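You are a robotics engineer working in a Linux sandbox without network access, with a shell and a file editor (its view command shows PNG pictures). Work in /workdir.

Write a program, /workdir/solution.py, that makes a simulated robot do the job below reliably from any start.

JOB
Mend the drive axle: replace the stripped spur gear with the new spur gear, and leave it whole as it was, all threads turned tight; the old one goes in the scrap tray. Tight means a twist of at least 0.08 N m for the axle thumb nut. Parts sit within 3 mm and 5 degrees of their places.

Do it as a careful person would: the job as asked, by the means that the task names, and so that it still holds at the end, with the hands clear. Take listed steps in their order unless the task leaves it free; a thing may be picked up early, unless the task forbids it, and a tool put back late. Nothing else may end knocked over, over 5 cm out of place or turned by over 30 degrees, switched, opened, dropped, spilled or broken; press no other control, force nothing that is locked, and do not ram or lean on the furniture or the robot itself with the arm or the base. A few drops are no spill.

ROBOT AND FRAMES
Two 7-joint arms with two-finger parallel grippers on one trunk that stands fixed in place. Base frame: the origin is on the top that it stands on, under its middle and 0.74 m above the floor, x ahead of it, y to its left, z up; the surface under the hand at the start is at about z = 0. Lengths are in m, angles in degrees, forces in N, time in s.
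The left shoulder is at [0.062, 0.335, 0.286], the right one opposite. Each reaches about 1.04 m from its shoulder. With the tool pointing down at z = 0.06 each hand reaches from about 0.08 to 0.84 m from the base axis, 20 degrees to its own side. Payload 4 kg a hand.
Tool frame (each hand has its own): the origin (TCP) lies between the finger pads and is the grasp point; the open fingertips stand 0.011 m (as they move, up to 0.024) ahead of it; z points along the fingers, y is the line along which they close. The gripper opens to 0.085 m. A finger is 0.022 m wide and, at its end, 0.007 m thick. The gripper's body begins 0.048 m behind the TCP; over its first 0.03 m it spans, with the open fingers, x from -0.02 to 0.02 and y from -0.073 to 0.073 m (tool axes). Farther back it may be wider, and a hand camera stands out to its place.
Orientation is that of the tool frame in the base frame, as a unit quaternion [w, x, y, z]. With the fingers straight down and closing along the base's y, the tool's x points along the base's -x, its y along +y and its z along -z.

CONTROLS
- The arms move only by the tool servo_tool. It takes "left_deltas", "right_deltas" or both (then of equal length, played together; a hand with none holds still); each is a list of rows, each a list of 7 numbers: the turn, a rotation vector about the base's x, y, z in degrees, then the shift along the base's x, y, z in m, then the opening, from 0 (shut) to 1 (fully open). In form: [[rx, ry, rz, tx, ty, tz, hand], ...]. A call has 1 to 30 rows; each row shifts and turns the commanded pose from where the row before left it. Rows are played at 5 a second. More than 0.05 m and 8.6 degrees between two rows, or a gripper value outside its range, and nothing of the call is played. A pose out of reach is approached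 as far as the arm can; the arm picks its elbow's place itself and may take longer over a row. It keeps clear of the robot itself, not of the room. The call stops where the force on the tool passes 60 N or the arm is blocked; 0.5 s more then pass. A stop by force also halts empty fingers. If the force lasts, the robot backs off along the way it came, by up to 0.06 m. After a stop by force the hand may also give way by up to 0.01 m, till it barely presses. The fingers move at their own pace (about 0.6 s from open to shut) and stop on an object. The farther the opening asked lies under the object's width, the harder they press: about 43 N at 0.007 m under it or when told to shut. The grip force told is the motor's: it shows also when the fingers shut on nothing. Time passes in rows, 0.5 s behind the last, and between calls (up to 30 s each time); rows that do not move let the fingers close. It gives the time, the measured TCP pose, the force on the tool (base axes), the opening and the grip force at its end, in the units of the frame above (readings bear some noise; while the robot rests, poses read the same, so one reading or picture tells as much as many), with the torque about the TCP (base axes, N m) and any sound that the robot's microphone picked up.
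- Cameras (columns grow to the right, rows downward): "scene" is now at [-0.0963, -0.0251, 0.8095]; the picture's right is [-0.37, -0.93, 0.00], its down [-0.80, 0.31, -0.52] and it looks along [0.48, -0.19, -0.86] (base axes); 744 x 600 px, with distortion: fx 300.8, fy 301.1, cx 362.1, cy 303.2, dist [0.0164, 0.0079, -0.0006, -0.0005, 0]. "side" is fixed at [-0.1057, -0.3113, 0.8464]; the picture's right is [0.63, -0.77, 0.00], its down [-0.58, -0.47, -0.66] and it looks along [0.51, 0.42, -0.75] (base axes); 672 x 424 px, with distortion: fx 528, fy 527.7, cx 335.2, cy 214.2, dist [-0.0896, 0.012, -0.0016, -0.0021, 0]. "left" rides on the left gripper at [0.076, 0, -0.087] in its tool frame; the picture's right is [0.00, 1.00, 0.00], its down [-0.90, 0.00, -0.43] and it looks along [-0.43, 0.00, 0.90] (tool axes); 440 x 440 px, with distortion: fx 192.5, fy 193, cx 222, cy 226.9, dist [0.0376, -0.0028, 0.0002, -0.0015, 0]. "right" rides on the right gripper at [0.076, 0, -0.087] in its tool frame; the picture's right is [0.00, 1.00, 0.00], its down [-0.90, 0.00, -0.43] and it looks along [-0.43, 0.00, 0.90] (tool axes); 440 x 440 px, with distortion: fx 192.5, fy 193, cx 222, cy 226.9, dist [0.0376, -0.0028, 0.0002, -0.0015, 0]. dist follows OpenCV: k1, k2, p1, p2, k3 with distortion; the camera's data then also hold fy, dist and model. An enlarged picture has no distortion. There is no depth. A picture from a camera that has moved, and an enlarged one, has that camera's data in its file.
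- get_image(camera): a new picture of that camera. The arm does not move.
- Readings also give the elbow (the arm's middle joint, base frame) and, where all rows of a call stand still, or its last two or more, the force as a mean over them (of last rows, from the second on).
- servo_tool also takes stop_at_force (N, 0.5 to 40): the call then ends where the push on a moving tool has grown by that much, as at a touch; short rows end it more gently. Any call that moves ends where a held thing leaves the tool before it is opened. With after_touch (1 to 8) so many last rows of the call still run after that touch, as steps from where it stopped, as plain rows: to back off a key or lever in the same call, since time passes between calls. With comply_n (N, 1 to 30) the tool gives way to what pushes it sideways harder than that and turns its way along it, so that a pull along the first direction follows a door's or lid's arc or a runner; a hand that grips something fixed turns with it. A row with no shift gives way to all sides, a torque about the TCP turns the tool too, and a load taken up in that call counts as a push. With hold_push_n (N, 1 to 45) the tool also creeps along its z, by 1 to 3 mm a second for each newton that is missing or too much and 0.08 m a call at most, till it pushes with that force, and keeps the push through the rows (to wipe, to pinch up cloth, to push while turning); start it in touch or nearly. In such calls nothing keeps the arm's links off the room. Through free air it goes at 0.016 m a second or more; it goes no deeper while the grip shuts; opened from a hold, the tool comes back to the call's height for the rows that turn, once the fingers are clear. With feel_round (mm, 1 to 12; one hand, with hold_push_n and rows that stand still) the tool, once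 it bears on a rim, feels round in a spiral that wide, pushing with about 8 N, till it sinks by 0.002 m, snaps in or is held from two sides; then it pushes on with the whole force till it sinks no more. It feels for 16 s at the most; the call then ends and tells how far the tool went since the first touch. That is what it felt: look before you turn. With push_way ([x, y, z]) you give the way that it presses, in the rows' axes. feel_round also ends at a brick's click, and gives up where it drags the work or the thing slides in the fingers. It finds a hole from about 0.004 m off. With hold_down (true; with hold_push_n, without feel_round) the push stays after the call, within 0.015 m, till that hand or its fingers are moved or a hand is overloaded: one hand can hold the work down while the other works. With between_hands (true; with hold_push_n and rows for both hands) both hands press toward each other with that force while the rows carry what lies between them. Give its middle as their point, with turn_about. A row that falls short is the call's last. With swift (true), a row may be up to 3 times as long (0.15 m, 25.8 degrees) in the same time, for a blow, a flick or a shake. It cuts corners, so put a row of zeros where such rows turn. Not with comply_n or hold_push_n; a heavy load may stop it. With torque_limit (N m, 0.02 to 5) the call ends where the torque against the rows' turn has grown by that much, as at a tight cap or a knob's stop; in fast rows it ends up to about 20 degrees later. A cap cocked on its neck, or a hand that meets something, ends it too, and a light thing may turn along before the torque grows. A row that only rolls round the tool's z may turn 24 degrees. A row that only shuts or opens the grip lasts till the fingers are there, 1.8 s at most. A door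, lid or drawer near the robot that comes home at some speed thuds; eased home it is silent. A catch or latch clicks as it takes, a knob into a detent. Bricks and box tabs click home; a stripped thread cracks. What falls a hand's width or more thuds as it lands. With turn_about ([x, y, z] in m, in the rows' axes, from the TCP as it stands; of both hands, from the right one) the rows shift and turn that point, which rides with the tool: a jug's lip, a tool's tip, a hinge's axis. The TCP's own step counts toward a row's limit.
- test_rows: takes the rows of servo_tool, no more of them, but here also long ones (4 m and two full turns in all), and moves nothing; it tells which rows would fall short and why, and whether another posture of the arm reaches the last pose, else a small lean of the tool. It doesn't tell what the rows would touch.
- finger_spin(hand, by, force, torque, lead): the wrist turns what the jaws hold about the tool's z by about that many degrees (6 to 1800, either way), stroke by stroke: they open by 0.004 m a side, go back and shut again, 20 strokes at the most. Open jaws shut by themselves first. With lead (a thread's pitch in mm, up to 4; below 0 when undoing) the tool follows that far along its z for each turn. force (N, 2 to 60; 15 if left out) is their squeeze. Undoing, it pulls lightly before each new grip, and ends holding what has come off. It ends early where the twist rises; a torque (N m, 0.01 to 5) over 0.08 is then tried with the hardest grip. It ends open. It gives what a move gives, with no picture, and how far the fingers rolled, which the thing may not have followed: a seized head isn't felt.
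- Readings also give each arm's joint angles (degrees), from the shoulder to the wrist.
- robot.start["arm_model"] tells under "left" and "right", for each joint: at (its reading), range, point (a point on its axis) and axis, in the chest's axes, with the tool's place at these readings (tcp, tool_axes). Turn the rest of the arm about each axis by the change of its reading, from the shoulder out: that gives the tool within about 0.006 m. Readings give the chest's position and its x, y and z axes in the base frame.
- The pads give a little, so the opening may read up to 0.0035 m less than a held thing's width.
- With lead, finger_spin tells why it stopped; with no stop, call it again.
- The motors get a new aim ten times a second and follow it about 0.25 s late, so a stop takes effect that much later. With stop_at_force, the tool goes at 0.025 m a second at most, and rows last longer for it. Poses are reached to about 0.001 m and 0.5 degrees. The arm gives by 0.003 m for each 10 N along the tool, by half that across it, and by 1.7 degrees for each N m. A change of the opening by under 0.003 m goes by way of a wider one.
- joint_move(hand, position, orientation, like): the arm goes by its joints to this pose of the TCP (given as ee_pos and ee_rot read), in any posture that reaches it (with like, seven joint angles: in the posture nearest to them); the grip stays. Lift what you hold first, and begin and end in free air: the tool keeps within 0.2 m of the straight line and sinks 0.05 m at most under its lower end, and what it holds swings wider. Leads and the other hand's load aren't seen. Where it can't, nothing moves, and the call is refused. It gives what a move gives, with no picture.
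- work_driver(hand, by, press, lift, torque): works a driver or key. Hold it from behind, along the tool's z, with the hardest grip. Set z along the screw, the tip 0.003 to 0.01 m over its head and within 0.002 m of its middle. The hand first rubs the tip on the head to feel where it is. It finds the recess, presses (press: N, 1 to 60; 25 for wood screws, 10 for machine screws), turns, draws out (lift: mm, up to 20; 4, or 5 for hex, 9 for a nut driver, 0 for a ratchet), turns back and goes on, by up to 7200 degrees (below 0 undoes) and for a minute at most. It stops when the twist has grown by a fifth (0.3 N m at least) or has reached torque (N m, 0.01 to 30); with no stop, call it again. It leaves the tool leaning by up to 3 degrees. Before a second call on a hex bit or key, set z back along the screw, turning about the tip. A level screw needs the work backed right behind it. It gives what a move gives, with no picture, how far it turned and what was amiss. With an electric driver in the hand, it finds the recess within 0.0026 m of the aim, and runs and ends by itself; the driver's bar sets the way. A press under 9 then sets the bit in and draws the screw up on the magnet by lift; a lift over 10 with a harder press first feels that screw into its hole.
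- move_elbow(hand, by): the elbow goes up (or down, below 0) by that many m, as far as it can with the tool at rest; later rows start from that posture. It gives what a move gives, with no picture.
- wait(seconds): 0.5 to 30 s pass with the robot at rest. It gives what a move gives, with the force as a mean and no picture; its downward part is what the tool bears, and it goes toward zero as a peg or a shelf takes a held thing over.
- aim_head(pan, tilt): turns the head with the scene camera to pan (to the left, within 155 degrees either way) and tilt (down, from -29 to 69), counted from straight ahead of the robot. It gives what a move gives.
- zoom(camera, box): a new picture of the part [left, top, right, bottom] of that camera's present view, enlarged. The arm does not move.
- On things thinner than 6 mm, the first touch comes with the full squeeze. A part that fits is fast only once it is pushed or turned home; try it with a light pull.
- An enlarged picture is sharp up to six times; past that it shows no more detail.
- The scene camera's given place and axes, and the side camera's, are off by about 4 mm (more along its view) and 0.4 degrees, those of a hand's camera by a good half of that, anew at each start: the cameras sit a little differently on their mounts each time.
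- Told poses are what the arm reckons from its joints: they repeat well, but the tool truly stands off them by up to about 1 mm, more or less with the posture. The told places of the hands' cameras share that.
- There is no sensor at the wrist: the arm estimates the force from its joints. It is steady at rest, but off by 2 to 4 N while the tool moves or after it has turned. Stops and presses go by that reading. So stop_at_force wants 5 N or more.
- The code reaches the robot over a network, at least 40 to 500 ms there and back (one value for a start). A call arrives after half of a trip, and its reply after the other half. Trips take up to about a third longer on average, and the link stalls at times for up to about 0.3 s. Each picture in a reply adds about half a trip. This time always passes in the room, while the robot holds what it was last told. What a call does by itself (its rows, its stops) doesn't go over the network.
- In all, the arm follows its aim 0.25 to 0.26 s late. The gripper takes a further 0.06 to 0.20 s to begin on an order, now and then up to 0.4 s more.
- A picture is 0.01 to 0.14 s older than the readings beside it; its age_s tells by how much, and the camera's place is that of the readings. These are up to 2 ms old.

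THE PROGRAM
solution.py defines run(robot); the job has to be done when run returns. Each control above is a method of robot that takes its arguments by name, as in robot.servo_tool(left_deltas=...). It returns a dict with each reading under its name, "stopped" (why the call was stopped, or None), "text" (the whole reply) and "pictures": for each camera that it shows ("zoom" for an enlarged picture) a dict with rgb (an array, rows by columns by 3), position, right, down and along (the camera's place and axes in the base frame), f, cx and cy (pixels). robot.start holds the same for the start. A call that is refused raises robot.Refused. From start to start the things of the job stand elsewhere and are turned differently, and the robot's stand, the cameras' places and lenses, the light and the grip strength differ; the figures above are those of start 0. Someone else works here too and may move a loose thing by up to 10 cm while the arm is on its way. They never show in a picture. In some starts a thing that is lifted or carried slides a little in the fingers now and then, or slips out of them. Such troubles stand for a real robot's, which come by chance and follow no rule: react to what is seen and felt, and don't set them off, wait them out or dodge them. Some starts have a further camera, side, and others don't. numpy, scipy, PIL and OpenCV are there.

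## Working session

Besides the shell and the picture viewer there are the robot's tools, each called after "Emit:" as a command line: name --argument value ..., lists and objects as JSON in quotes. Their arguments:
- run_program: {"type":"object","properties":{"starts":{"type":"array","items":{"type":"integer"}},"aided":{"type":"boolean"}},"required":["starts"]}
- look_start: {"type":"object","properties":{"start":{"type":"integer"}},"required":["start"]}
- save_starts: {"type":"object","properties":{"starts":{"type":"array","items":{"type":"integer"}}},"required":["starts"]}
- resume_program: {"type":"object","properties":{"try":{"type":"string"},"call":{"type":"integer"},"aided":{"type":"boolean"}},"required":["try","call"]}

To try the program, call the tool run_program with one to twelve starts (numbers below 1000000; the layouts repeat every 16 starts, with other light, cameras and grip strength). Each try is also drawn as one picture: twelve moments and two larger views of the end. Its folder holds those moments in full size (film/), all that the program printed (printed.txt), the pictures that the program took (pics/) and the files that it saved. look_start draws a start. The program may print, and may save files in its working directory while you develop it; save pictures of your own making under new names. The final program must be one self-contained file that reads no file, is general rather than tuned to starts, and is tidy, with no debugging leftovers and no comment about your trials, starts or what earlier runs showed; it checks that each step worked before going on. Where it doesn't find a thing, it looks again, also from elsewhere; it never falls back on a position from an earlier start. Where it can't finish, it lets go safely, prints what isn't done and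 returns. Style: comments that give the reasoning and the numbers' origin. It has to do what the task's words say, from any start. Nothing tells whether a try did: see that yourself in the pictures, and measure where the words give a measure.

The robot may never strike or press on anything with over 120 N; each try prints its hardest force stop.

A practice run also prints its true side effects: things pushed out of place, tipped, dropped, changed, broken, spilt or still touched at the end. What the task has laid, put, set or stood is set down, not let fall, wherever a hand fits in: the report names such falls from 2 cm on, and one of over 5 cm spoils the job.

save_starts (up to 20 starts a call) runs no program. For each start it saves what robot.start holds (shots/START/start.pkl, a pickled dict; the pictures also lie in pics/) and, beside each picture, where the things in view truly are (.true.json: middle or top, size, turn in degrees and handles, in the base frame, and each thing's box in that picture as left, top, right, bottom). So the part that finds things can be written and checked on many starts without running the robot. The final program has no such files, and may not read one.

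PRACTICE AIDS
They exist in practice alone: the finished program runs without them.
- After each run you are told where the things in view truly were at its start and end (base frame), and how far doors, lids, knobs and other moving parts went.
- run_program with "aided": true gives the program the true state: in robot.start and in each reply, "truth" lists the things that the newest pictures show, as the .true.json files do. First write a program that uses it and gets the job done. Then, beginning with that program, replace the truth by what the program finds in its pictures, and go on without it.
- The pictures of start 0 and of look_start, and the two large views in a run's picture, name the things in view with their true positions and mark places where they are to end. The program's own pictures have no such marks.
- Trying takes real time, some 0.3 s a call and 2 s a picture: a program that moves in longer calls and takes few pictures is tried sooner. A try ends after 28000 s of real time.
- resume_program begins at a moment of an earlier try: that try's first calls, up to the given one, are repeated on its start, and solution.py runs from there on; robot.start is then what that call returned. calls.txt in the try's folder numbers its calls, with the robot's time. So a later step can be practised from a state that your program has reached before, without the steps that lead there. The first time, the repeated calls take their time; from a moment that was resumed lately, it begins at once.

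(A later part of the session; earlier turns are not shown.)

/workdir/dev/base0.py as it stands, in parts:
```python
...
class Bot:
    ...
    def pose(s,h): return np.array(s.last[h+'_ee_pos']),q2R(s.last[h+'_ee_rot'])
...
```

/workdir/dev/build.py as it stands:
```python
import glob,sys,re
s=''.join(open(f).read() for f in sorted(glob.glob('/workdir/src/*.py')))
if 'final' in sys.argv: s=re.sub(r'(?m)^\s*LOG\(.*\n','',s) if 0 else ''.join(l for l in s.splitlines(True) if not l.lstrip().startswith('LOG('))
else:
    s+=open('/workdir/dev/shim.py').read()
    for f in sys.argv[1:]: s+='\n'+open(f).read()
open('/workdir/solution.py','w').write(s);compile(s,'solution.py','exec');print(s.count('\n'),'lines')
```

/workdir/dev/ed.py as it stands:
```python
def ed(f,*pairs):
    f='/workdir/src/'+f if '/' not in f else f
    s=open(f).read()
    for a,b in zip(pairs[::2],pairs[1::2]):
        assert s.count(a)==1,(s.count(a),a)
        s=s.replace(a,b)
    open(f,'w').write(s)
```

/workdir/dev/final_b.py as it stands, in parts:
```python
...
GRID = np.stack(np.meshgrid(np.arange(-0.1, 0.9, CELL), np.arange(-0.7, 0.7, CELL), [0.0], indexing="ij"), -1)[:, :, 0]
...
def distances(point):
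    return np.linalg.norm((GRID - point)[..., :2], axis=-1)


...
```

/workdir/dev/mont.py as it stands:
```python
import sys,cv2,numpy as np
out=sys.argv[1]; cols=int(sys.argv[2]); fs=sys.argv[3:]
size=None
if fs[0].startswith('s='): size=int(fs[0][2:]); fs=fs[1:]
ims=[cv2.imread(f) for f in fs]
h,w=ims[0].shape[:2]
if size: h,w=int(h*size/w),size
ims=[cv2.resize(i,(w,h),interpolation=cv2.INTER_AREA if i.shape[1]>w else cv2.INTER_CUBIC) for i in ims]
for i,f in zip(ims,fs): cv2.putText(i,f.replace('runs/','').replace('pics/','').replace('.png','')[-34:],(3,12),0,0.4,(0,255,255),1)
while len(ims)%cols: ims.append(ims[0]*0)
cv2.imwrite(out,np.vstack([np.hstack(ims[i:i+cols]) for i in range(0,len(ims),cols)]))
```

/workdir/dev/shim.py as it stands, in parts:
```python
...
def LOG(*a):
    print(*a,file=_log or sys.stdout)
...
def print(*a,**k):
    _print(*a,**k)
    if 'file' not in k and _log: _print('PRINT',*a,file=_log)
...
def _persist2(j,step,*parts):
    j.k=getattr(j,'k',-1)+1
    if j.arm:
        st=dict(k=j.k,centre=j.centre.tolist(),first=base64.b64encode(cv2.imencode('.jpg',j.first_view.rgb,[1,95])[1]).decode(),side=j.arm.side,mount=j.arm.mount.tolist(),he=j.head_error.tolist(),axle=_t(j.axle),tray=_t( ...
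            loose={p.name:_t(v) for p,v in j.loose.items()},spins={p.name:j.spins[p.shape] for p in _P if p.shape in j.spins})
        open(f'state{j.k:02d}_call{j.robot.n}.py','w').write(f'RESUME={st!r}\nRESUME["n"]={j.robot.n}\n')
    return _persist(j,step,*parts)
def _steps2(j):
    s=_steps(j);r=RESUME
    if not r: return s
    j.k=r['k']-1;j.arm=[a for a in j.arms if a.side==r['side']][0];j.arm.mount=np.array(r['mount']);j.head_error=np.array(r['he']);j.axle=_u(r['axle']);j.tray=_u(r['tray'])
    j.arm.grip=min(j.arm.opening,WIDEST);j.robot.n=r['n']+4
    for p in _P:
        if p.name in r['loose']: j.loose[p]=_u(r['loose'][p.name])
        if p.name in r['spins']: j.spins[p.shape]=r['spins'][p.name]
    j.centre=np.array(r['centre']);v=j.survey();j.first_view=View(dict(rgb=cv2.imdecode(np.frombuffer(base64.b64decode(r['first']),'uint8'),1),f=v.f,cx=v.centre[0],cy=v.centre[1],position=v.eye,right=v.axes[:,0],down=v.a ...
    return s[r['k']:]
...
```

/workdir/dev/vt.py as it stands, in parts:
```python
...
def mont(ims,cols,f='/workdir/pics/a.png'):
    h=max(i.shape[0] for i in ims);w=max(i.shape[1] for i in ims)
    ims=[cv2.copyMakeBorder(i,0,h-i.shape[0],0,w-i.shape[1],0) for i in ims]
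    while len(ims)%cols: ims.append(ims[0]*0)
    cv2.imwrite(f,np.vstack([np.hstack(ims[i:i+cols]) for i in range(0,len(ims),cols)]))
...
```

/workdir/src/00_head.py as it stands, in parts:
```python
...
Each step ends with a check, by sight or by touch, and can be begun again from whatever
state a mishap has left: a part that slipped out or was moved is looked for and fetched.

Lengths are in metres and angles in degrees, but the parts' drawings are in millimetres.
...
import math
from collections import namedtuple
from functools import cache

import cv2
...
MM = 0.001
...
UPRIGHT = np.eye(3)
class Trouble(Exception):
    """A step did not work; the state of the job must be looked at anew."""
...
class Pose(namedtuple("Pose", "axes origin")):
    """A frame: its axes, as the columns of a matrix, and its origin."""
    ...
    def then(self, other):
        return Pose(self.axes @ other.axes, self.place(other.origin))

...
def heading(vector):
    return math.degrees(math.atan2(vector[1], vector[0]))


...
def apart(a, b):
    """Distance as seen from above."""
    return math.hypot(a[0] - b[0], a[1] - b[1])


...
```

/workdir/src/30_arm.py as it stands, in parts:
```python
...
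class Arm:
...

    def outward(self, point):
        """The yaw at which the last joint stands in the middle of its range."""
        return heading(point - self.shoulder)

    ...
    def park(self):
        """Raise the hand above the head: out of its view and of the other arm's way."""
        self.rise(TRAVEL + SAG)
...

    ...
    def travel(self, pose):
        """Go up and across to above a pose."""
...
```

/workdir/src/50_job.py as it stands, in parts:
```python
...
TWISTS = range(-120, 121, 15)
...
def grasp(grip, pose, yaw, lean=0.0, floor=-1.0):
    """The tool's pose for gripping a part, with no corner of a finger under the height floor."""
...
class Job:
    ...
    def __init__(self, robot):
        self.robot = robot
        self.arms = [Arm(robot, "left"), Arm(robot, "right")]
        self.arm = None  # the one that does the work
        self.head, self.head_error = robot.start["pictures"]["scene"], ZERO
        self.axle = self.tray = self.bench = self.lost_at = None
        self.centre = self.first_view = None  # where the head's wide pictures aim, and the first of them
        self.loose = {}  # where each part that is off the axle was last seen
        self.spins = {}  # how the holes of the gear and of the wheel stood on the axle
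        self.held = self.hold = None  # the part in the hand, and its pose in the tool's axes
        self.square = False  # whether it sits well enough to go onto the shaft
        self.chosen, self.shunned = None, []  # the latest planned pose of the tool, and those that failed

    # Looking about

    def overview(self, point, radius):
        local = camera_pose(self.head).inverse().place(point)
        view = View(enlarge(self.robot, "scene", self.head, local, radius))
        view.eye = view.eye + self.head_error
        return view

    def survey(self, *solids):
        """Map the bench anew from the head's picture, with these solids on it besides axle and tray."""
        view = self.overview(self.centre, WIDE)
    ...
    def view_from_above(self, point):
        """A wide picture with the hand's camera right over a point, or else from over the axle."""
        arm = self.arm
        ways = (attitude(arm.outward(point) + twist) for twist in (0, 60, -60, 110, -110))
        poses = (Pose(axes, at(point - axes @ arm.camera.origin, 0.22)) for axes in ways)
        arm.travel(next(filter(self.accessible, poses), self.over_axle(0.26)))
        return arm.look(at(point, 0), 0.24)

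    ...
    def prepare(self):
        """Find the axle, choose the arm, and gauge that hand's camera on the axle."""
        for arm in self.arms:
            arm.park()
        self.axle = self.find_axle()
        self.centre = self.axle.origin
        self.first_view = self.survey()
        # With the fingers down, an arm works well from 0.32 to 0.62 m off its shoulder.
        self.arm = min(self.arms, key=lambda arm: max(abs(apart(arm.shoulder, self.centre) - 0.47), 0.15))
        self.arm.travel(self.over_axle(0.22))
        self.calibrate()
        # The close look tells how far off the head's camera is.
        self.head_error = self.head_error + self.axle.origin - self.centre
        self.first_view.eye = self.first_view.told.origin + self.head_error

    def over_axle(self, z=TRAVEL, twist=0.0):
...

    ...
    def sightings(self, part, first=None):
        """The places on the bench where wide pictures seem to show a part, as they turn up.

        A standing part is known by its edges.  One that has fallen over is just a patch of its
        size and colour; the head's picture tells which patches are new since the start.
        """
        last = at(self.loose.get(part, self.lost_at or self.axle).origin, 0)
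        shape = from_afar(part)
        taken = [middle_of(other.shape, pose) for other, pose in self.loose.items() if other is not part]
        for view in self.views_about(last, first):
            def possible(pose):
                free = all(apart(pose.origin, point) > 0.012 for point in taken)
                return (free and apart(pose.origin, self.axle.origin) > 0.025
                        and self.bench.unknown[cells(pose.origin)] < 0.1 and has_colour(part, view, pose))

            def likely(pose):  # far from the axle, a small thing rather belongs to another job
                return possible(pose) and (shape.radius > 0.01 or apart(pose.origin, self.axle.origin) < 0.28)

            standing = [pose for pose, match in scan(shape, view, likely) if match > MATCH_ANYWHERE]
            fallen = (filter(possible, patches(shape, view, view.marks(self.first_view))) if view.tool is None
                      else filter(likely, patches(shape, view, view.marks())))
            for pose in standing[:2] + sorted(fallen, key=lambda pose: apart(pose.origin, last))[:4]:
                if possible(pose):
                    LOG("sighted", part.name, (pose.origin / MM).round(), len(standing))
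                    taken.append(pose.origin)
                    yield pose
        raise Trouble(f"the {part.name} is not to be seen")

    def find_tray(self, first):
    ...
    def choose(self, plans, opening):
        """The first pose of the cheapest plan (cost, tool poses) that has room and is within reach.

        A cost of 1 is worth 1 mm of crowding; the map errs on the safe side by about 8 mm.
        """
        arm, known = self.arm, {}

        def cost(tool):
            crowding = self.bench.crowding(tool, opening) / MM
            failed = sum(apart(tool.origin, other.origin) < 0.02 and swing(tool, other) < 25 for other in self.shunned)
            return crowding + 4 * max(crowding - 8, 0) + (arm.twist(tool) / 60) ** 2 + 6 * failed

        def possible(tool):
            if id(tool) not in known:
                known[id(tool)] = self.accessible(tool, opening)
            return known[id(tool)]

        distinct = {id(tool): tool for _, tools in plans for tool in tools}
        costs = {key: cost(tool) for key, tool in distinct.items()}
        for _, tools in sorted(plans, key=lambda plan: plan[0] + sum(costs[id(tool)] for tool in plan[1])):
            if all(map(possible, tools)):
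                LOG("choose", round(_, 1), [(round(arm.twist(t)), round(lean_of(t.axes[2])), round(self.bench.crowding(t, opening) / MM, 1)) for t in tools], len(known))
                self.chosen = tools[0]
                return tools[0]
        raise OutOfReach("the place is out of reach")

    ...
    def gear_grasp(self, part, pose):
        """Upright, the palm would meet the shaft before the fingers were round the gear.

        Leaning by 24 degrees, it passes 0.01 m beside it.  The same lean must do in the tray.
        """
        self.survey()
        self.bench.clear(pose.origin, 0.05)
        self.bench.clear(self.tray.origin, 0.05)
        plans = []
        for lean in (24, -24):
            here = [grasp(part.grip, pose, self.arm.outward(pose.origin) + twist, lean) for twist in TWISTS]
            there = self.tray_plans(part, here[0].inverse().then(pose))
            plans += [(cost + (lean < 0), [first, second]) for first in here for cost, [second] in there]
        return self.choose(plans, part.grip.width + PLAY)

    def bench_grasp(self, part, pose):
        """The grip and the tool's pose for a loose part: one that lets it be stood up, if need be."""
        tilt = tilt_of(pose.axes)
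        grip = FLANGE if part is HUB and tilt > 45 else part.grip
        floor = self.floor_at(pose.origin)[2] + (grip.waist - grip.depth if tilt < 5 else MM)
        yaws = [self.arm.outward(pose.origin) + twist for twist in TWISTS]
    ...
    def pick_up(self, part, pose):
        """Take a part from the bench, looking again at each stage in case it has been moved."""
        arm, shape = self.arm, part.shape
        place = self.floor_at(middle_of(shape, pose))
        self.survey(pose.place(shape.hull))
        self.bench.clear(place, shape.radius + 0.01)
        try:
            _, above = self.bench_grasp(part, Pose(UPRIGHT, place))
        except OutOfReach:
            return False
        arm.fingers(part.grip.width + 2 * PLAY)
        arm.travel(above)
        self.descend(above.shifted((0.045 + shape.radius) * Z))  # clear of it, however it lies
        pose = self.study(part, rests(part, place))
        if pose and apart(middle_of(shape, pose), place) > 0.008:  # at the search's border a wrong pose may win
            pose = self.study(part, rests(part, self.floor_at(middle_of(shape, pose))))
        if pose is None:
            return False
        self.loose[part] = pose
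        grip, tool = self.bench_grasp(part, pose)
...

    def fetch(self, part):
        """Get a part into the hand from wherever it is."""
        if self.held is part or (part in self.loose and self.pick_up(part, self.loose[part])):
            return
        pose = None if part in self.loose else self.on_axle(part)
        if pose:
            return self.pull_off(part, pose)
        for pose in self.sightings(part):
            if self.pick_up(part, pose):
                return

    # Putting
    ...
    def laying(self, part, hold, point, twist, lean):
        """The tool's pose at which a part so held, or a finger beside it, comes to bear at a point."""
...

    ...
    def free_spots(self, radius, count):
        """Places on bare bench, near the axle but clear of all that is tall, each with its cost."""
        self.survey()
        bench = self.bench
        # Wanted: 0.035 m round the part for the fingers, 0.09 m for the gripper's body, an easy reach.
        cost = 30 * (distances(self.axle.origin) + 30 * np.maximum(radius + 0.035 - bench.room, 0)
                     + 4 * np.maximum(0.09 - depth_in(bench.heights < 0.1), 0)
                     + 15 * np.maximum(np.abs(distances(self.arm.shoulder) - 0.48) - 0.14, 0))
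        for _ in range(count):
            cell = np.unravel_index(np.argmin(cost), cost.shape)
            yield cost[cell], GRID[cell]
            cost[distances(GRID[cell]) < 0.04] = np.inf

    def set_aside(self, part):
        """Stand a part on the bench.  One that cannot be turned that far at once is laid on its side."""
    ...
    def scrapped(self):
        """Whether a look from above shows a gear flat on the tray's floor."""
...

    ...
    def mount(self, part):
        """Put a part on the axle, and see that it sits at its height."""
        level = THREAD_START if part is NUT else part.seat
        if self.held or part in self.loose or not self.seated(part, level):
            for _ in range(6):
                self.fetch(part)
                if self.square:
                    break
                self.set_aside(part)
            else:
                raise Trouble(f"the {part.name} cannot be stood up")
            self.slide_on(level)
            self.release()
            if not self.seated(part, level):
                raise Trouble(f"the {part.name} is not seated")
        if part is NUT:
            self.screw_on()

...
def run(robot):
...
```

View /tmp/m.png

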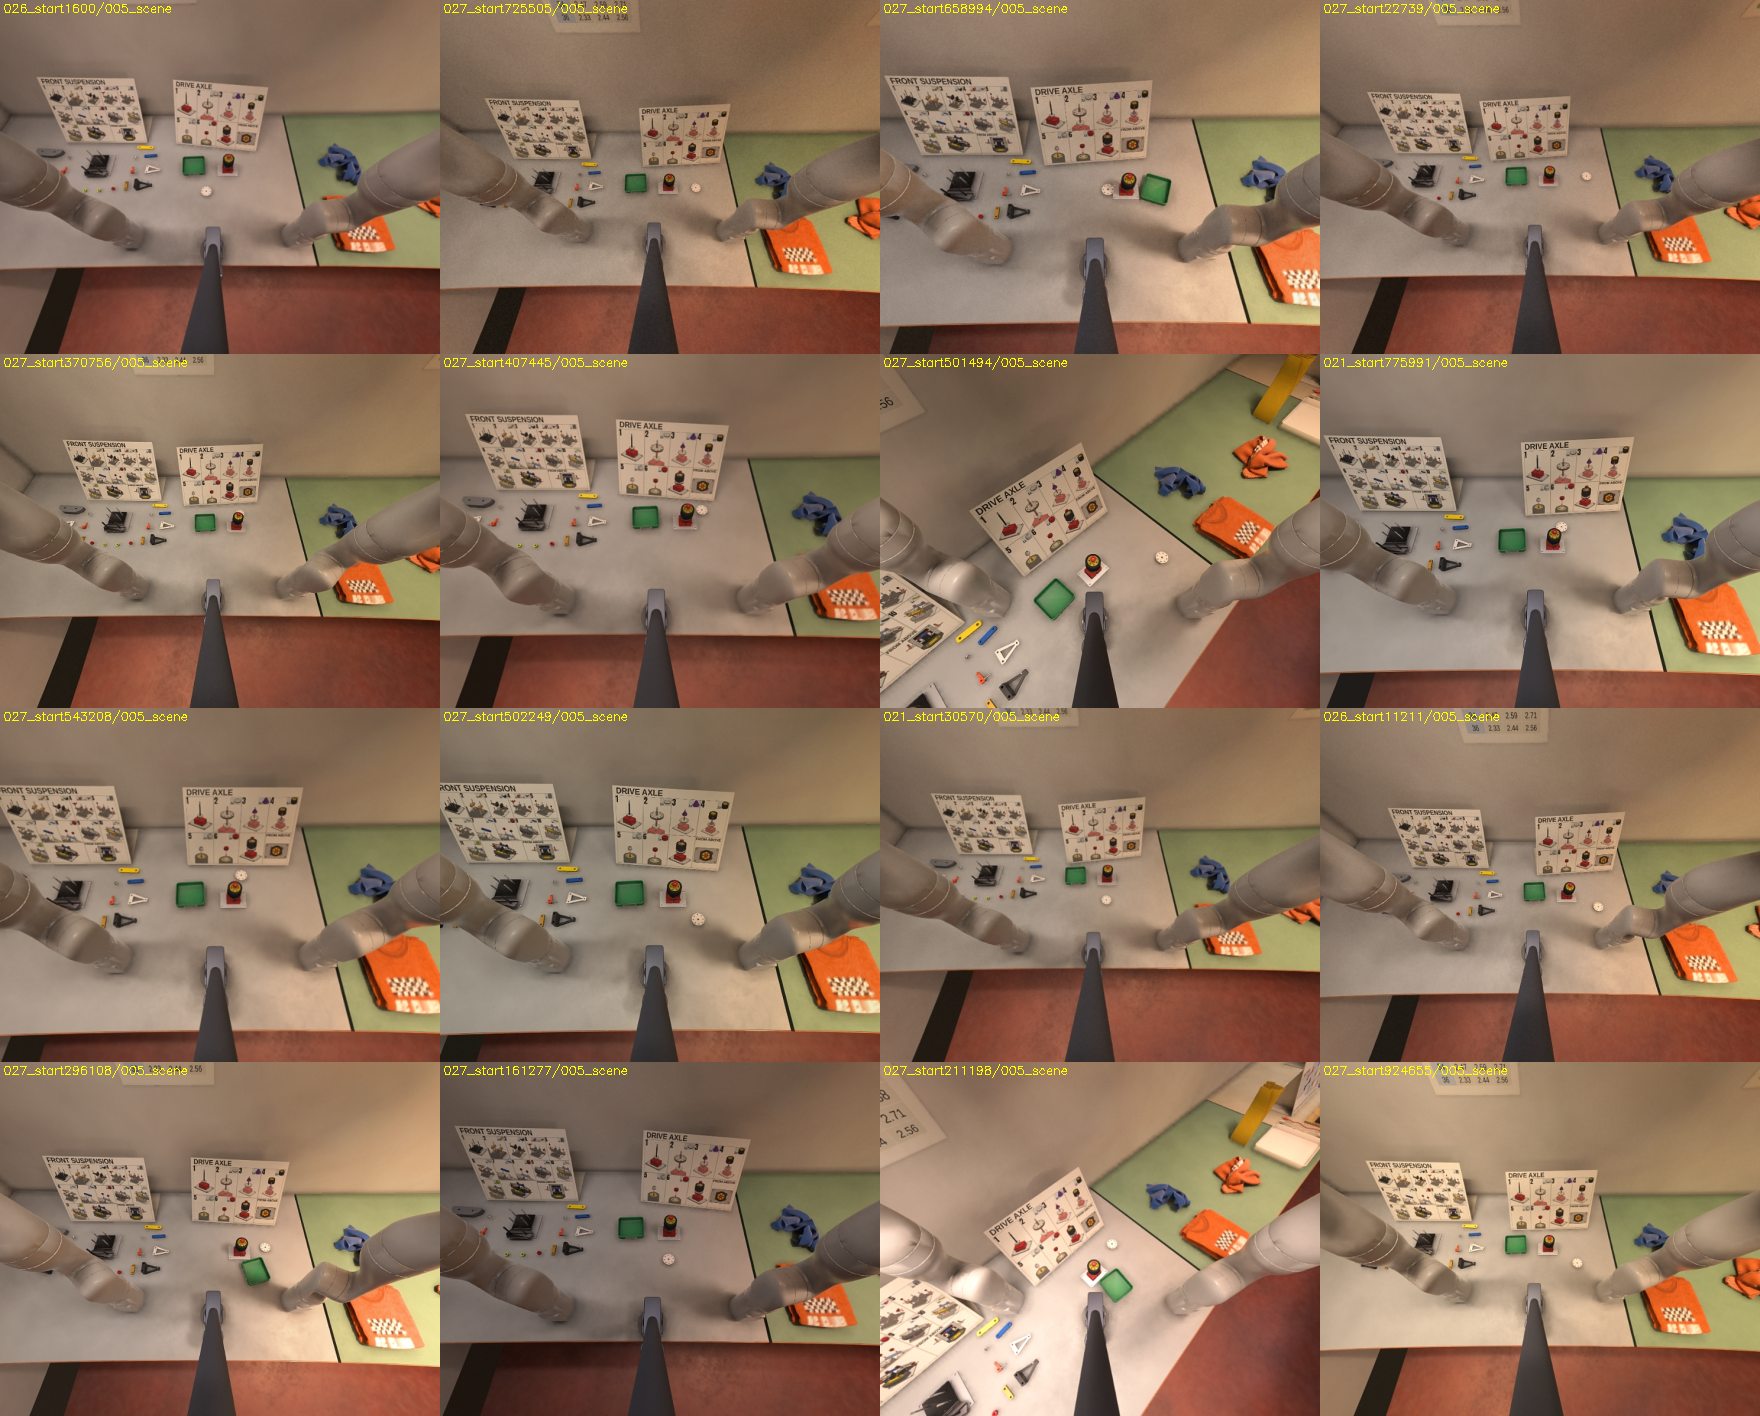

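```bash
cd /workdir && python - <<'E'
import glob,numpy as np
np.set_printoptions(precision=2,suppress=True)
for d in sorted(glob.glob('runs/026_*')):
    f=sorted(glob.glob(d+'/state02*'))
    if f:
        g={};exec(open(f[0]).read(),g);print(d,g['RESUME']['side'],np.array(g['RESUME']['mount']))
E
for s in 296108 924655 543208; do echo $s; cat runs/027_start$s/printed.txt; done
python - <<'E'
import glob,json,subprocess
for s in (296108,924655):
    fs=[f for f in sorted(glob.glob(f'/workdir/runs/027_start{s}/pics/*_zoom.png'))]
    print(s,len(fs))
    subprocess.run(['python','/workdir/dev/mont.py',f'/tmp/m{s}.png','12','s=150']+fs[7:])
E
```

```text
runs/026_start11211 left [ 3.93 -0.63  2.03 -0.02 -0.15  0.04]
runs/026_start1600 left [ 1.78 -0.39 -0.47 -0.15 -0.46  0.32]
runs/026_start261310 left [ 0.69  1.62  5.98  0.08  0.17 -0.17]
runs/026_start268001 left [ 1.31  0.76  2.52  0.07  0.34 -0.03]
runs/026_start3202 left [-1.38 -0.52 -8.35  0.    0.01 -0.51]
runs/026_start4803 left [-1.13  1.23 -0.13  0.15  0.03 -0.24]
runs/026_start488412 left [ 0.78 -1.33  1.12  0.21 -0.18  0.18]
runs/026_start6404 left [-1.13  0.24 -0.45 -0.26 -0.02  0.06]
runs/026_start680671 left [-0.52 -0.24  3.9  -0.28  0.1   0.02]
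runs/026_start8006 left [ 0.31  2.29  4.02  0.04 -0.    0.55]
runs/026_start813821 left [-0.05 -1.42 -5.71  0.13 -0.21  0.04]
runs/026_start9609 left [ 3.68  1.54  4.15 -0.25  0.04  0.02]
296108
The axle is mended and the stripped gear lies in the scrap tray.
924655
The axle is mended and the stripped gear lies in the scrap tray.
543208
Trying again: the arm did not get there (stopped in row 1 (left hand): the held thing left the tool; the commanded pose is now the measured one).
The axle is mended and the stripped gear lies in the scrap tray.
296108 90
924655 83
```

View /tmp/m296108.png

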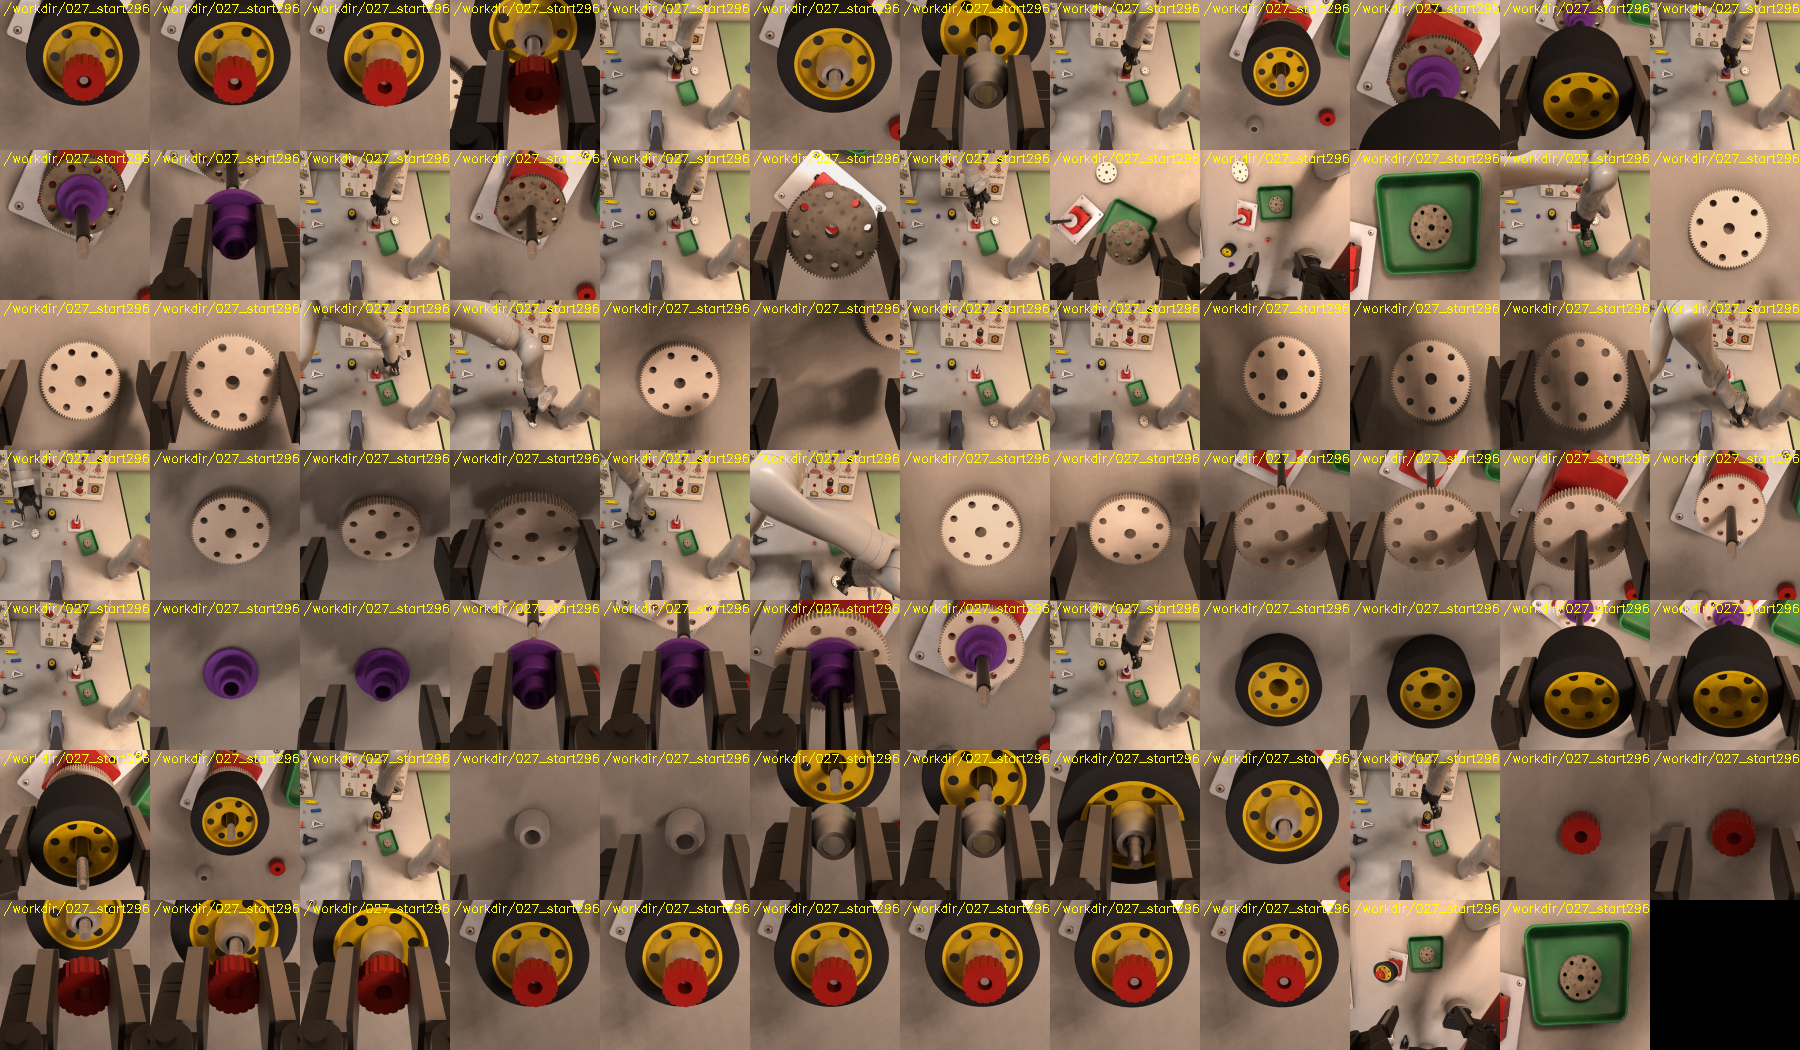

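View /tmp/m924655.png

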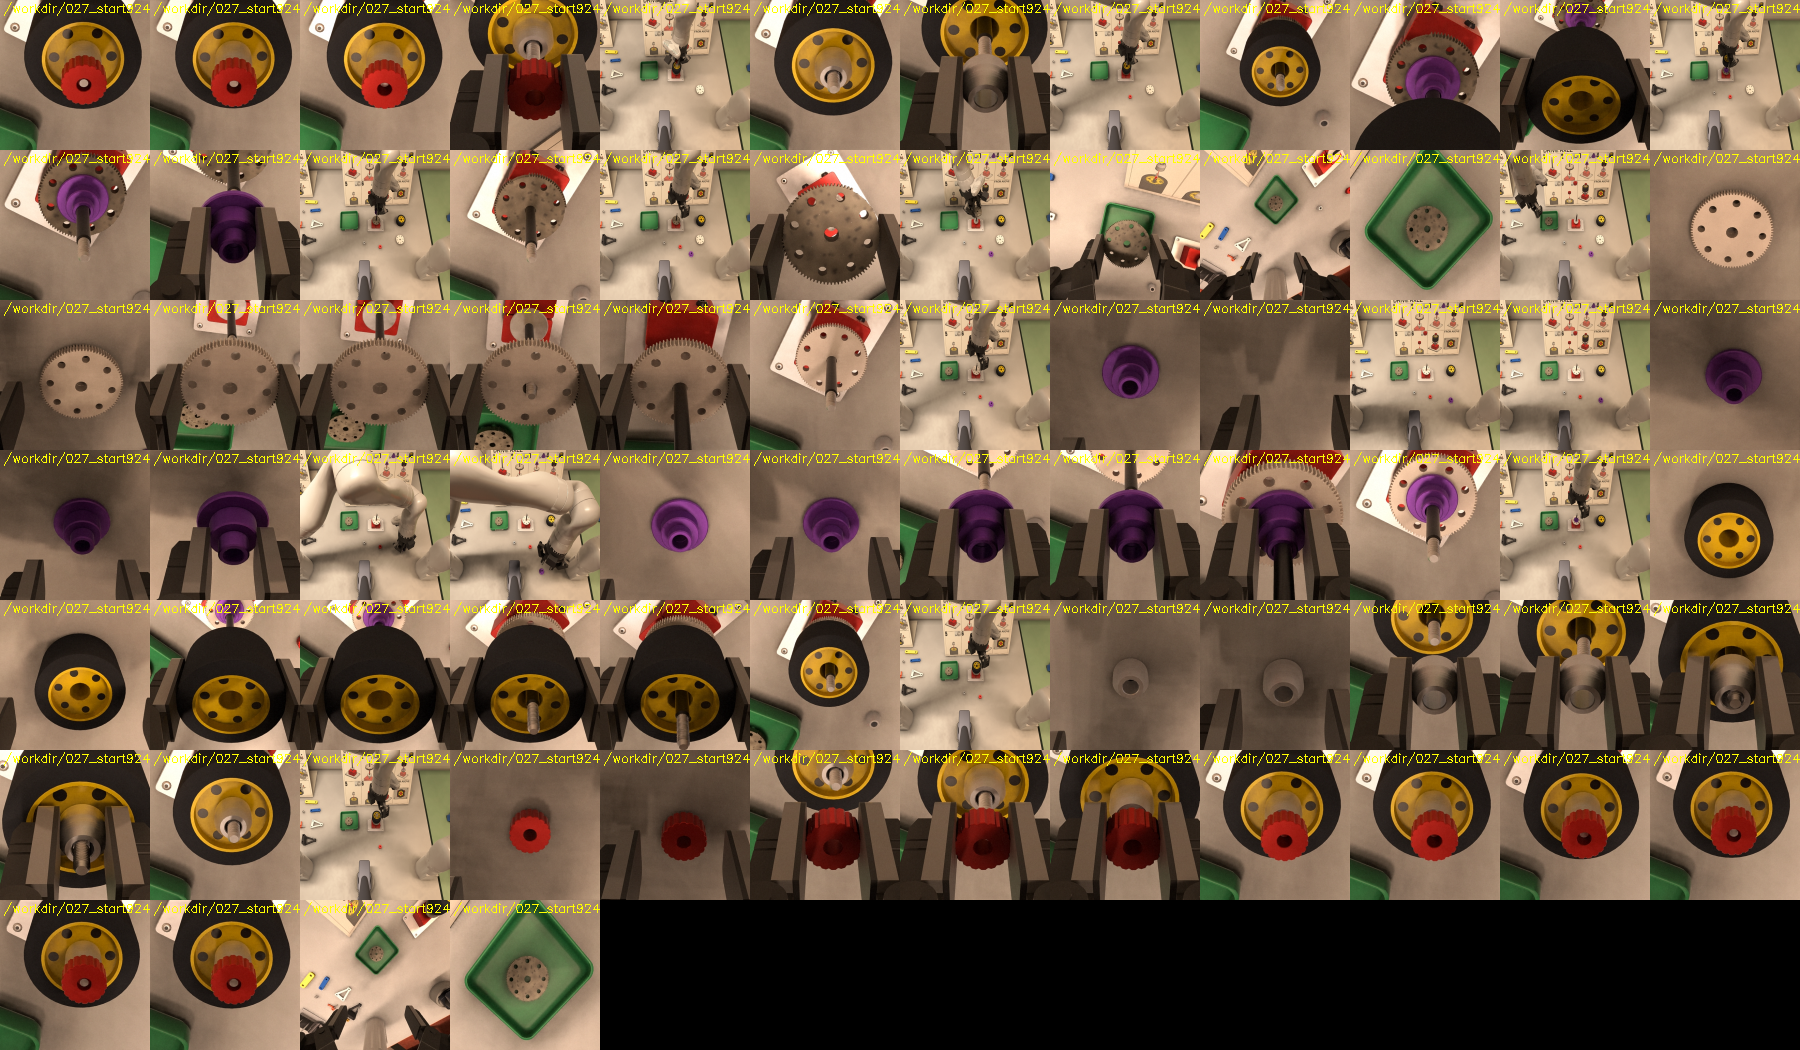

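```bash
cd /workdir && cp -r src dev/src_027 && python - <<'E'
import sys;sys.path.insert(0,'dev')
from ed import ed
ed('00_head.py',
"""state a mishap has left: a part that slipped out or was moved is looked for and fetched.
""",
"""state a mishap has left: a part that slipped out or was moved is looked for and fetched,
by the other arm if it has rolled out of the working one's reach.
""")
ed('30_arm.py',
'''    def outward(self, point):
''',
'''    def strain(self, points):
        """With the fingers down, the arm works well 0.32 to 0.62 m off its shoulder: how far outside of that?"""
        return np.maximum(np.abs(np.linalg.norm((points - self.shoulder)[..., :2], axis=-1) - 0.47) - 0.15, 0)

    def outward(self, point):
''')
ed('50_job.py',
"""        self.arm = None  # the one that does the work
""",
"""        self.worker = self.arm = None  # the one that works on the axle, and the one that is over the bench now
""",
'''    # Looking about

''',
'''    def use(self, arm):
        """The arms take turns over the bench, so that neither is in the other's way."""
        if arm is not self.arm:
            self.arm.park()
            self.arm = arm
        return arm

    # Looking about

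''',
'''        arm = self.arm
        ways = (attitude''',
'''        arm = self.use(self.worker)
        ways = (attitude''',
"""        # With the fingers down, an arm works well from 0.32 to 0.62 m off its shoulder.
        self.arm = min(self.arms, key=lambda arm: max(abs(apart(arm.shoulder, self.centre) - 0.47), 0.15))
""",
"""        self.worker = self.arm = min(self.arms, key=lambda arm: arm.strain(self.centre))
""",
'''        arm = self.arm
        arm.travel(self.over_axle())
''',
'''        arm = self.use(self.worker)
        arm.travel(self.over_axle())
''',
'''        try:
            _, above = self.bench_grasp(part, Pose(UPRIGHT, place))
        except OutOfReach:
            return False
''',
'''        _, above = self.bench_grasp(part, Pose(UPRIGHT, place))
''',
'''    def fetch(self, part):
        """Get a part into the hand from wherever it is."""
        if self.held is part or (part in self.loose and self.pick_up(part, self.loose[part])):
            return
''',
'''    def take(self, part, pose):
        """Pick a part up with a hand that reaches it; tells whether one did and found it there.

        Strained by over 0.13 m, the working arm is nearly stretched out, so the other goes first.
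        """
        for arm in sorted(self.arms, key=lambda arm: arm.strain(pose.origin) + 0.13 * (arm is not self.worker)):
            self.use(arm)
            with suppress(OutOfReach):
                return self.pick_up(part, pose)
        return False

    def fetch(self, part):
        """Get a part into a hand from wherever it is."""
        if self.held is part or (part in self.loose and self.take(part, self.loose[part])):
            return
''',
'''            if self.pick_up(part, pose):
                return
''',
'''            if self.take(part, pose):
                return

    def obtain(self, part, square):
        """Get a part into the working hand, squarely if asked; till then it is set down and taken anew.

        The other hand's camera is not gauged: up to 4 mm off, it does for a grip, but not for a bore.
        """
        for _ in range(6):
            self.fetch(part)
            if self.arm is self.worker and (self.square or not square):
                return
            self.set_aside(part)
        raise Trouble(f"the {part.name} cannot be gripped properly")
''',
'''        raise Trouble(f"the {part.name} is not to be seen")
''',
'''        raise Trouble(f"the {part.name} is not to be found within reach")
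''',
'''                     + 15 * np.maximum(np.abs(distances(self.arm.shoulder) - 0.48) - 0.14, 0))
''',
'''                     + 15 * np.maximum(self.arm.strain(GRID), self.worker.strain(GRID)))
''',
'''        plans = []
        for cost, spot in self.free_spots(part.shape.radius, 4 if self.square else 14):
            for twist in TWISTS:
                tool = self.laying(part, self.hold, spot, twist, lean)
                plans.append((cost + 20 * on_side, [tool]))
                if on_side:  # it should point where the hand has room to lean over it next
                    laid = tool.then(self.hold)
                    plans += [(cost, [tool, grasp(part.grip, laid, heading(way * laid.axes[:, 2]), -40 * way, MM)])
                              for way in (1, -1)]
''',
'''        plans = []
        for cost, spot in self.free_spots(part.shape.radius, 4 if self.square else 14):
            # Unless it is the same as this one, the next grip needs room as well.
            regrips = [grasp(part.grip, Pose(UPRIGHT, spot), self.arm.outward(spot) + twist)
                       for twist in TWISTS[::2] if not self.square]
            for twist in TWISTS:
                tool = self.laying(part, self.hold, spot, twist, lean)
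                if on_side:
                    laid = tool.then(self.hold)
                    regrips = [grasp(part.grip, laid, heading(way * laid.axes[:, 2]), -40 * way, MM) for way in (1, -1)]
                plans += [(cost + 20, [tool])] + [(cost, [tool, regrip]) for regrip in regrips]
''',
'''        arm = self.arm
        if part in self.loose and self.scrapped():
            return
        self.fetch(part)
''',
'''        arm = self.worker
        if part in self.loose and self.scrapped():
            return
        self.obtain(part, square=False)
''',
'''            for _ in range(6):
                self.fetch(part)
                if self.square:
                    break
                self.set_aside(part)
            else:
                raise Trouble(f"the {part.name} cannot be stood up")
''',
'''            self.obtain(part, square=True)
''',
'''LOG("choose", round(_, 1),''','''LOG("choose", arm.side, (tools[0].origin / MM).round(), round(_, 1),''')
ed('00_head.py',"from collections import namedtuple\n","from collections import namedtuple\nfrom contextlib import suppress\n")
ed('/workdir/dev/shim.py',"j.k=r['k']-1;j.arm=[","j.k=r['k']-1;j.worker=j.arm=[","side=j.arm.side,mount=j.arm.mount","side=j.worker.side,mount=j.worker.mount")
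E
python dev/build.py
```

```text
1656 lines
```

Emit:
run_program --starts '[22739,296108,924655]' --aided true

```text
start 22739: the program ran to its end; ended at 1140 s after 447 calls; force stops 0; side effects: none; picture: runs/028_start22739/film.png
truly, at the start (base frame, m): new spur gear middle [0.35, -0.268, 0.005], turned 35.0 degrees; foam wheel middle [0.327, -0.07, 0.089], turned -90.0 degrees; thrust cone middle [0.327, -0.07, 0.109], turned -90.0 degrees; axle thumb nut middle [0.327, -0.07, 0.122], turned -90.0 degrees; stripped spur gear middle [0.327, -0.07, 0.055], turned -90.0 degrees; scrap top [0.347, 0.095, 0.004], turned -87.0 degrees; drive axle leaflet middle [0.561, 0.039, 0.133], turned -85.0 degrees; scrap tray middle [0.347, 0.095, 0.013], turned -87.0 degrees; blue pit towel middle [0.34, -0.637, 0.021], its own corners [[0.305, -0.599, 0.001], [0.255, -0.708, 0.002], [0.491, -0.642, 0.001], [0.352, -0.528, 0.001]], 26% lying open
truly, at the end (base frame, m): new spur gear middle [0.327, -0.07, 0.055], turned 45.0 degrees; foam wheel middle [0.326, -0.07, 0.089], turned -90.0 degrees; thrust cone middle [0.327, -0.07, 0.109], turned -89.0 degrees; axle thumb nut middle [0.327, -0.07, 0.122], turned 153.0 degrees; stripped spur gear middle [0.346, 0.096, 0.009], turned -88.0 degrees; scrap top [0.347, 0.095, 0.004], turned -87.0 degrees; scrap tray middle [0.347, 0.095, 0.013], turned -87.0 degrees; upper wishbone middle [0.33, 0.296, 0.004], turned -94.0 degrees; lower wishbone middle [0.243, 0.326, 0.023], turned -87.0 degrees; drive axle leaflet middle [0.561, 0.039, 0.133], turned -85.0 degrees; cross brace middle [0.412, 0.32, 0.004], turned -85.0 degrees; right steering block middle [0.328, 0.386, 0.009],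 turned -95.0 degrees; riser block middle [0.242, 0.41, 0.004], turned -86.0 degrees; kingpin spring middle [0.402, 0.395, 0.006], turned -90.0 degrees; bumper plate middle [0.464, 0.355, 0.004], turned -93.0 degrees; thumb nut middle [0.227, 0.465, 0.006], turned -90.0 degrees
The axle is mended and the stripped gear lies in the scrap tray.

start 296108: the program ran to its end; ended at 1234 s after 484 calls; force stops 0; side effects: none; picture: runs/028_start296108/film.png
truly, at the start (base frame, m): new spur gear middle [0.304, -0.244, 0.005], turned 160.0 degrees; foam wheel middle [0.277, -0.12, 0.089], turned -90.0 degrees; thrust cone middle [0.277, -0.12, 0.109], turned -90.0 degrees; axle thumb nut middle [0.277, -0.12, 0.122], turned -90.0 degrees; stripped spur gear middle [0.277, -0.12, 0.055], turned -90.0 degrees; scrap top [0.183, -0.185, 0.004], turned -164.0 degrees; drive axle leaflet middle [0.538, -0.105, 0.133], turned -93.0 degrees; blue pit towel middle [0.291, -0.687, 0.021], its own corners [[0.255, -0.649, 0.001], [0.205, -0.758, 0.002], [0.441, -0.692, 0.001], [0.302, -0.578, 0.001]], 26% lying open
truly, at the end (base frame, m): new spur gear middle [0.277, -0.12, 0.055], turned -91.0 degrees; foam wheel middle [0.276, -0.12, 0.089], turned -150.0 degrees; thrust cone middle [0.277, -0.12, 0.109], turned -91.0 degrees; axle thumb nut middle [0.277, -0.12, 0.122], turned -125.0 degrees; stripped spur gear middle [0.184, -0.183, 0.009], turned -102.0 degrees; scrap top [0.183, -0.185, 0.004], turned -164.0 degrees; scrap tray middle [0.183, -0.185, 0.013], turned -164.0 degrees; drive axle leaflet middle [0.538, -0.105, 0.133], turned -93.0 degrees
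The axle is mended and the stripped gear lies in the scrap tray.

start 924655: the program ran to its end; ended at 1008 s after 444 calls; force stops 0; side effects: none; picture: runs/028_start924655/film.png
truly, at the start (base frame, m): new spur gear middle [0.198, -0.213, 0.005], turned -38.0 degrees; foam wheel middle [0.277, -0.07, 0.089], turned -90.0 degrees; thrust cone middle [0.277, -0.07, 0.109], turned -90.0 degrees; axle thumb nut middle [0.277, -0.07, 0.122], turned -90.0 degrees; stripped spur gear middle [0.277, -0.07, 0.055], turned -90.0 degrees; scrap top [0.297, 0.095, 0.004], turned -87.0 degrees; drive axle leaflet middle [0.491, -0.08, 0.133], turned -88.0 degrees; scrap tray middle [0.297, 0.095, 0.013], turned -87.0 degrees; cross brace middle [0.362, 0.32, 0.004], turned -85.0 degrees; upper wishbone middle [0.28, 0.296, 0.004], turned -94.0 degrees
truly, at the end (base frame, m): new spur gear middle [0.277, -0.07, 0.055], turned -44.0 degrees; foam wheel middle [0.278, -0.07, 0.089], turned -90.0 degrees; thrust cone middle [0.277, -0.07, 0.109], turned -90.0 degrees; axle thumb nut middle [0.277, -0.07, 0.122], turned -129.0 degrees; stripped spur gear middle [0.296, 0.098, 0.009], turned 47.0 degrees; scrap top [0.297, 0.096, 0.004], turned -87.0 degrees; scrap tray middle [0.297, 0.096, 0.013], turned -87.0 degrees; upper wishbone middle [0.28, 0.296, 0.004], turned -94.0 degrees; lower wishbone middle [0.193, 0.326, 0.023], turned -87.0 degrees; cross brace middle [0.362, 0.32, 0.004], turned -85.0 degrees; right steering block middle [0.278, 0.386, 0.009], turned -95.0 degrees; riser block middle [0.192, 0.41, 0.004], turned -86.0 degrees; kingpin spring middle [0.352, 0.395, 0.006], turned -90.0 degrees; bumper plate middle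 [0.414, 0.355, 0.004], turned -93.0 degrees; drive axle leaflet middle [0.491, -0.08, 0.133], turned -88.0 degrees; thumb nut middle [0.177, 0.465, 0.006], turned -90.0 degrees
The axle is mended and the stripped gear lies in the scrap tray.
```

```bash
cd /workdir && for s in 22739 296108 924655; do echo == $s; grep -n "^=====\|^choose\|^sighted\|PRINT" runs/028_start$s/log.txt | cut -c1-150 | sed 's/  */ /g' | sed -n '3,60p' | grep -v "take off\|lay the\|see that"; done
```

```text
== 22739
35:sighted new gear [ 349. -268. -0.] 1
87:choose left [209. -91. 24.] 23.6 [(0, 0, 0.0)] 1
118:choose left [ 304. -189. 29.] 23.6 [(0, 0, 0.0)] 1
152:choose left [230. 23. 29.] 24.1 [(0, 0, 0.0)] 1
184:choose left [ 242. -158. 29.] 23.6 [(0, 0, 0.0)] 1
201:choose left [333. -75. 72.] 1.0 [(15, -24, 2.4), (0, -24, 0.0)] 8
219:choose left [356. 88. 29.] 0.0 [(0, -24, 0.0)] 1
238:===== put on the new gear
241:choose left [ 349. -268. 23.] 0.0 [(0, 0, 0.0)] 1
248:choose left [ 350. -269. 23.] 0.0 [(0, 0, 0.0)] 1
259:sighted new gear [ 288. -225. -0.] 1
264:choose left [ 288. -225. 23.] 0.0 [(-15, 0, 0.0)] 1
271:choose left [ 288. -226. 23.] 0.0 [(0, 0, 0.0)] 1
312:===== put on the drive hub
315:choose left [ 242. -157. 29.] 0.0 [(0, 0, 0.0)] 1
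322:choose left [ 243. -158. 29.] 0.0 [(0, 0, 0.0)] 1
362:===== put on the foam wheel
365:choose left [230. 24. 28.] 0.0 [(0, 0, 0.0)] 1
372:choose left [230. 23. 28.] 0.0 [(0, 0, 0.0)] 1
413:===== put on the thrust cone
416:choose left [ 305. -188. 29.] 0.0 [(0, 0, 0.0)] 1
423:choose left [ 305. -189. 29.] 0.0 [(0, 0, 0.0)] 1
460:===== put on the thumb nut
463:choose left [210. -92. 25.] 0.0 [(0, 0, 0.0)] 1
470:choose left [210. -91. 25.] 0.0 [(0, 0, 0.0)] 1
577:PRINT The axle is mended and the stripped gear lies in the scrap tray.
== 296108
35:sighted new gear [ 302. -242. -0.] 1
93:choose left [180. -48. 25.] 23.6 [(0, 0, 0.0)] 1
122:choose left [255. -2. 29.] 23.6 [(15, 0, 0.0)] 1
157:choose left [332. 32. 28.] 24.8 [(0, 0, 0.0)] 1
190:choose left [191. 24. 29.] 25.0 [(0, 0, 0.0)] 1
207:choose left [ 271. -115. 71.] 0.0 [(30, 24, 2.9), (-30, 24, 0.0)] 7
224:choose left [ 180. -179. 29.] 0.0 [(30, 24, 0.0)] 4
243:===== put on the new gear
246:choose left [ 303. -241. 26.] 23.4 [(-30, 24, 8.5)] 2
253:choose left [ 304. -242. 26.] 23.4 [(-15, 24, 10.5)] 1
272:choose left [354. 132. 26.] 7.9 [(45, 24, 0.0), (0, 0, 0.0)] 14
286:choose left [356. 132. 23.] 0.0 [(-45, 0, 0.0)] 1
293:choose left [357. 132. 23.] 0.0 [(-45, 0, 0.0)] 1
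341:===== put on the drive hub
344:choose left [189. 24. 29.] 0.0 [(0, 0, 0.0)] 1
351:choose left [191. 24. 29.] 0.0 [(0, 0, 0.0)] 1
390:===== put on the foam wheel
393:choose left [332. 33. 28.] 0.0 [(-90, 0, 0.0)] 1
403:choose left [333. 32. 28.] 0.0 [(75, 0, 0.0)] 1
453:===== put on the thrust cone
456:choose left [254. -2. 29.] 0.0 [(15, 0, 0.0)] 1
463:choose left [256. -2. 29.] 0.0 [(15, 0, 0.0)] 1
510:===== put on the thumb nut
513:choose left [179. -48. 25.] 0.0 [(0, 0, 0.0)] 1
520:choose left [180. -48. 25.] 0.0 [(0, 0, 0.0)] 1
624:PRINT The axle is mended and the stripped gear lies in the scrap tray.
== 924655
35:sighted new gear [ 198. -212. -0.] 1
93:choose left [161. -49. 25.] 23.6 [(0, 0, 0.0)] 1
126:choose left [ 279. -191. 29.] 23.6 [(0, 0, 0.0)] 1
162:choose left [179. 30. 27.] 24.2 [(0, 0, 0.0)] 1
195:choose left [ 167. -125. 29.] 23.7 [(0, 0, 0.0)] 1
212:choose left [281. -64. 71.] 0.0 [(-61, 24, 3.4), (-61, 24, 0.0)] 9
229:choose left [292. 94. 29.] 0.0 [(61, 24, 0.0)] 8
252:===== put on the new gear
255:choose left [ 198. -212. 23.] 0.0 [(0, 0, 0.0)] 1
262:choose left [ 198. -213. 23.] 0.0 [(0, 0, 0.0)] 1
297:===== put on the drive hub
300:choose left [ 166. -125. 29.] 0.0 [(0, 0, 0.0)] 1
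307:choose left [ 167. -125. 29.] 0.0 [(0, 0, 0.0)] 1
346:===== put on the foam wheel
349:choose left [178. 30. 28.] 0.0 [(0, 0, 0.0)] 1
356:choose left [179. 30. 28.] 0.0 [(0, 0, 0.0)] 1
400:===== put on the thrust cone
403:choose left [ 278. -190. 29.] 0.0 [(0, 0, 0.0)] 1
410:choose left [ 279. -190. 29.] 0.0 [(0, 0, 0.0)] 1
450:===== put on the thumb nut
453:choose left [160. -48. 25.] 0.0 [(0, 0, 0.0)] 1
460:choose left [161. -49. 25.] 0.0 [(0, 0, 0.0)] 1
574:PRINT The axle is mended and the stripped gear lies in the scrap tray.
```

```bash
cd /workdir && ls runs/028_start22739/state03* && python dev/build.py runs/028_start22739/state03*
```

```text
runs/028_start22739/state03_call74.py
1659 lines
```

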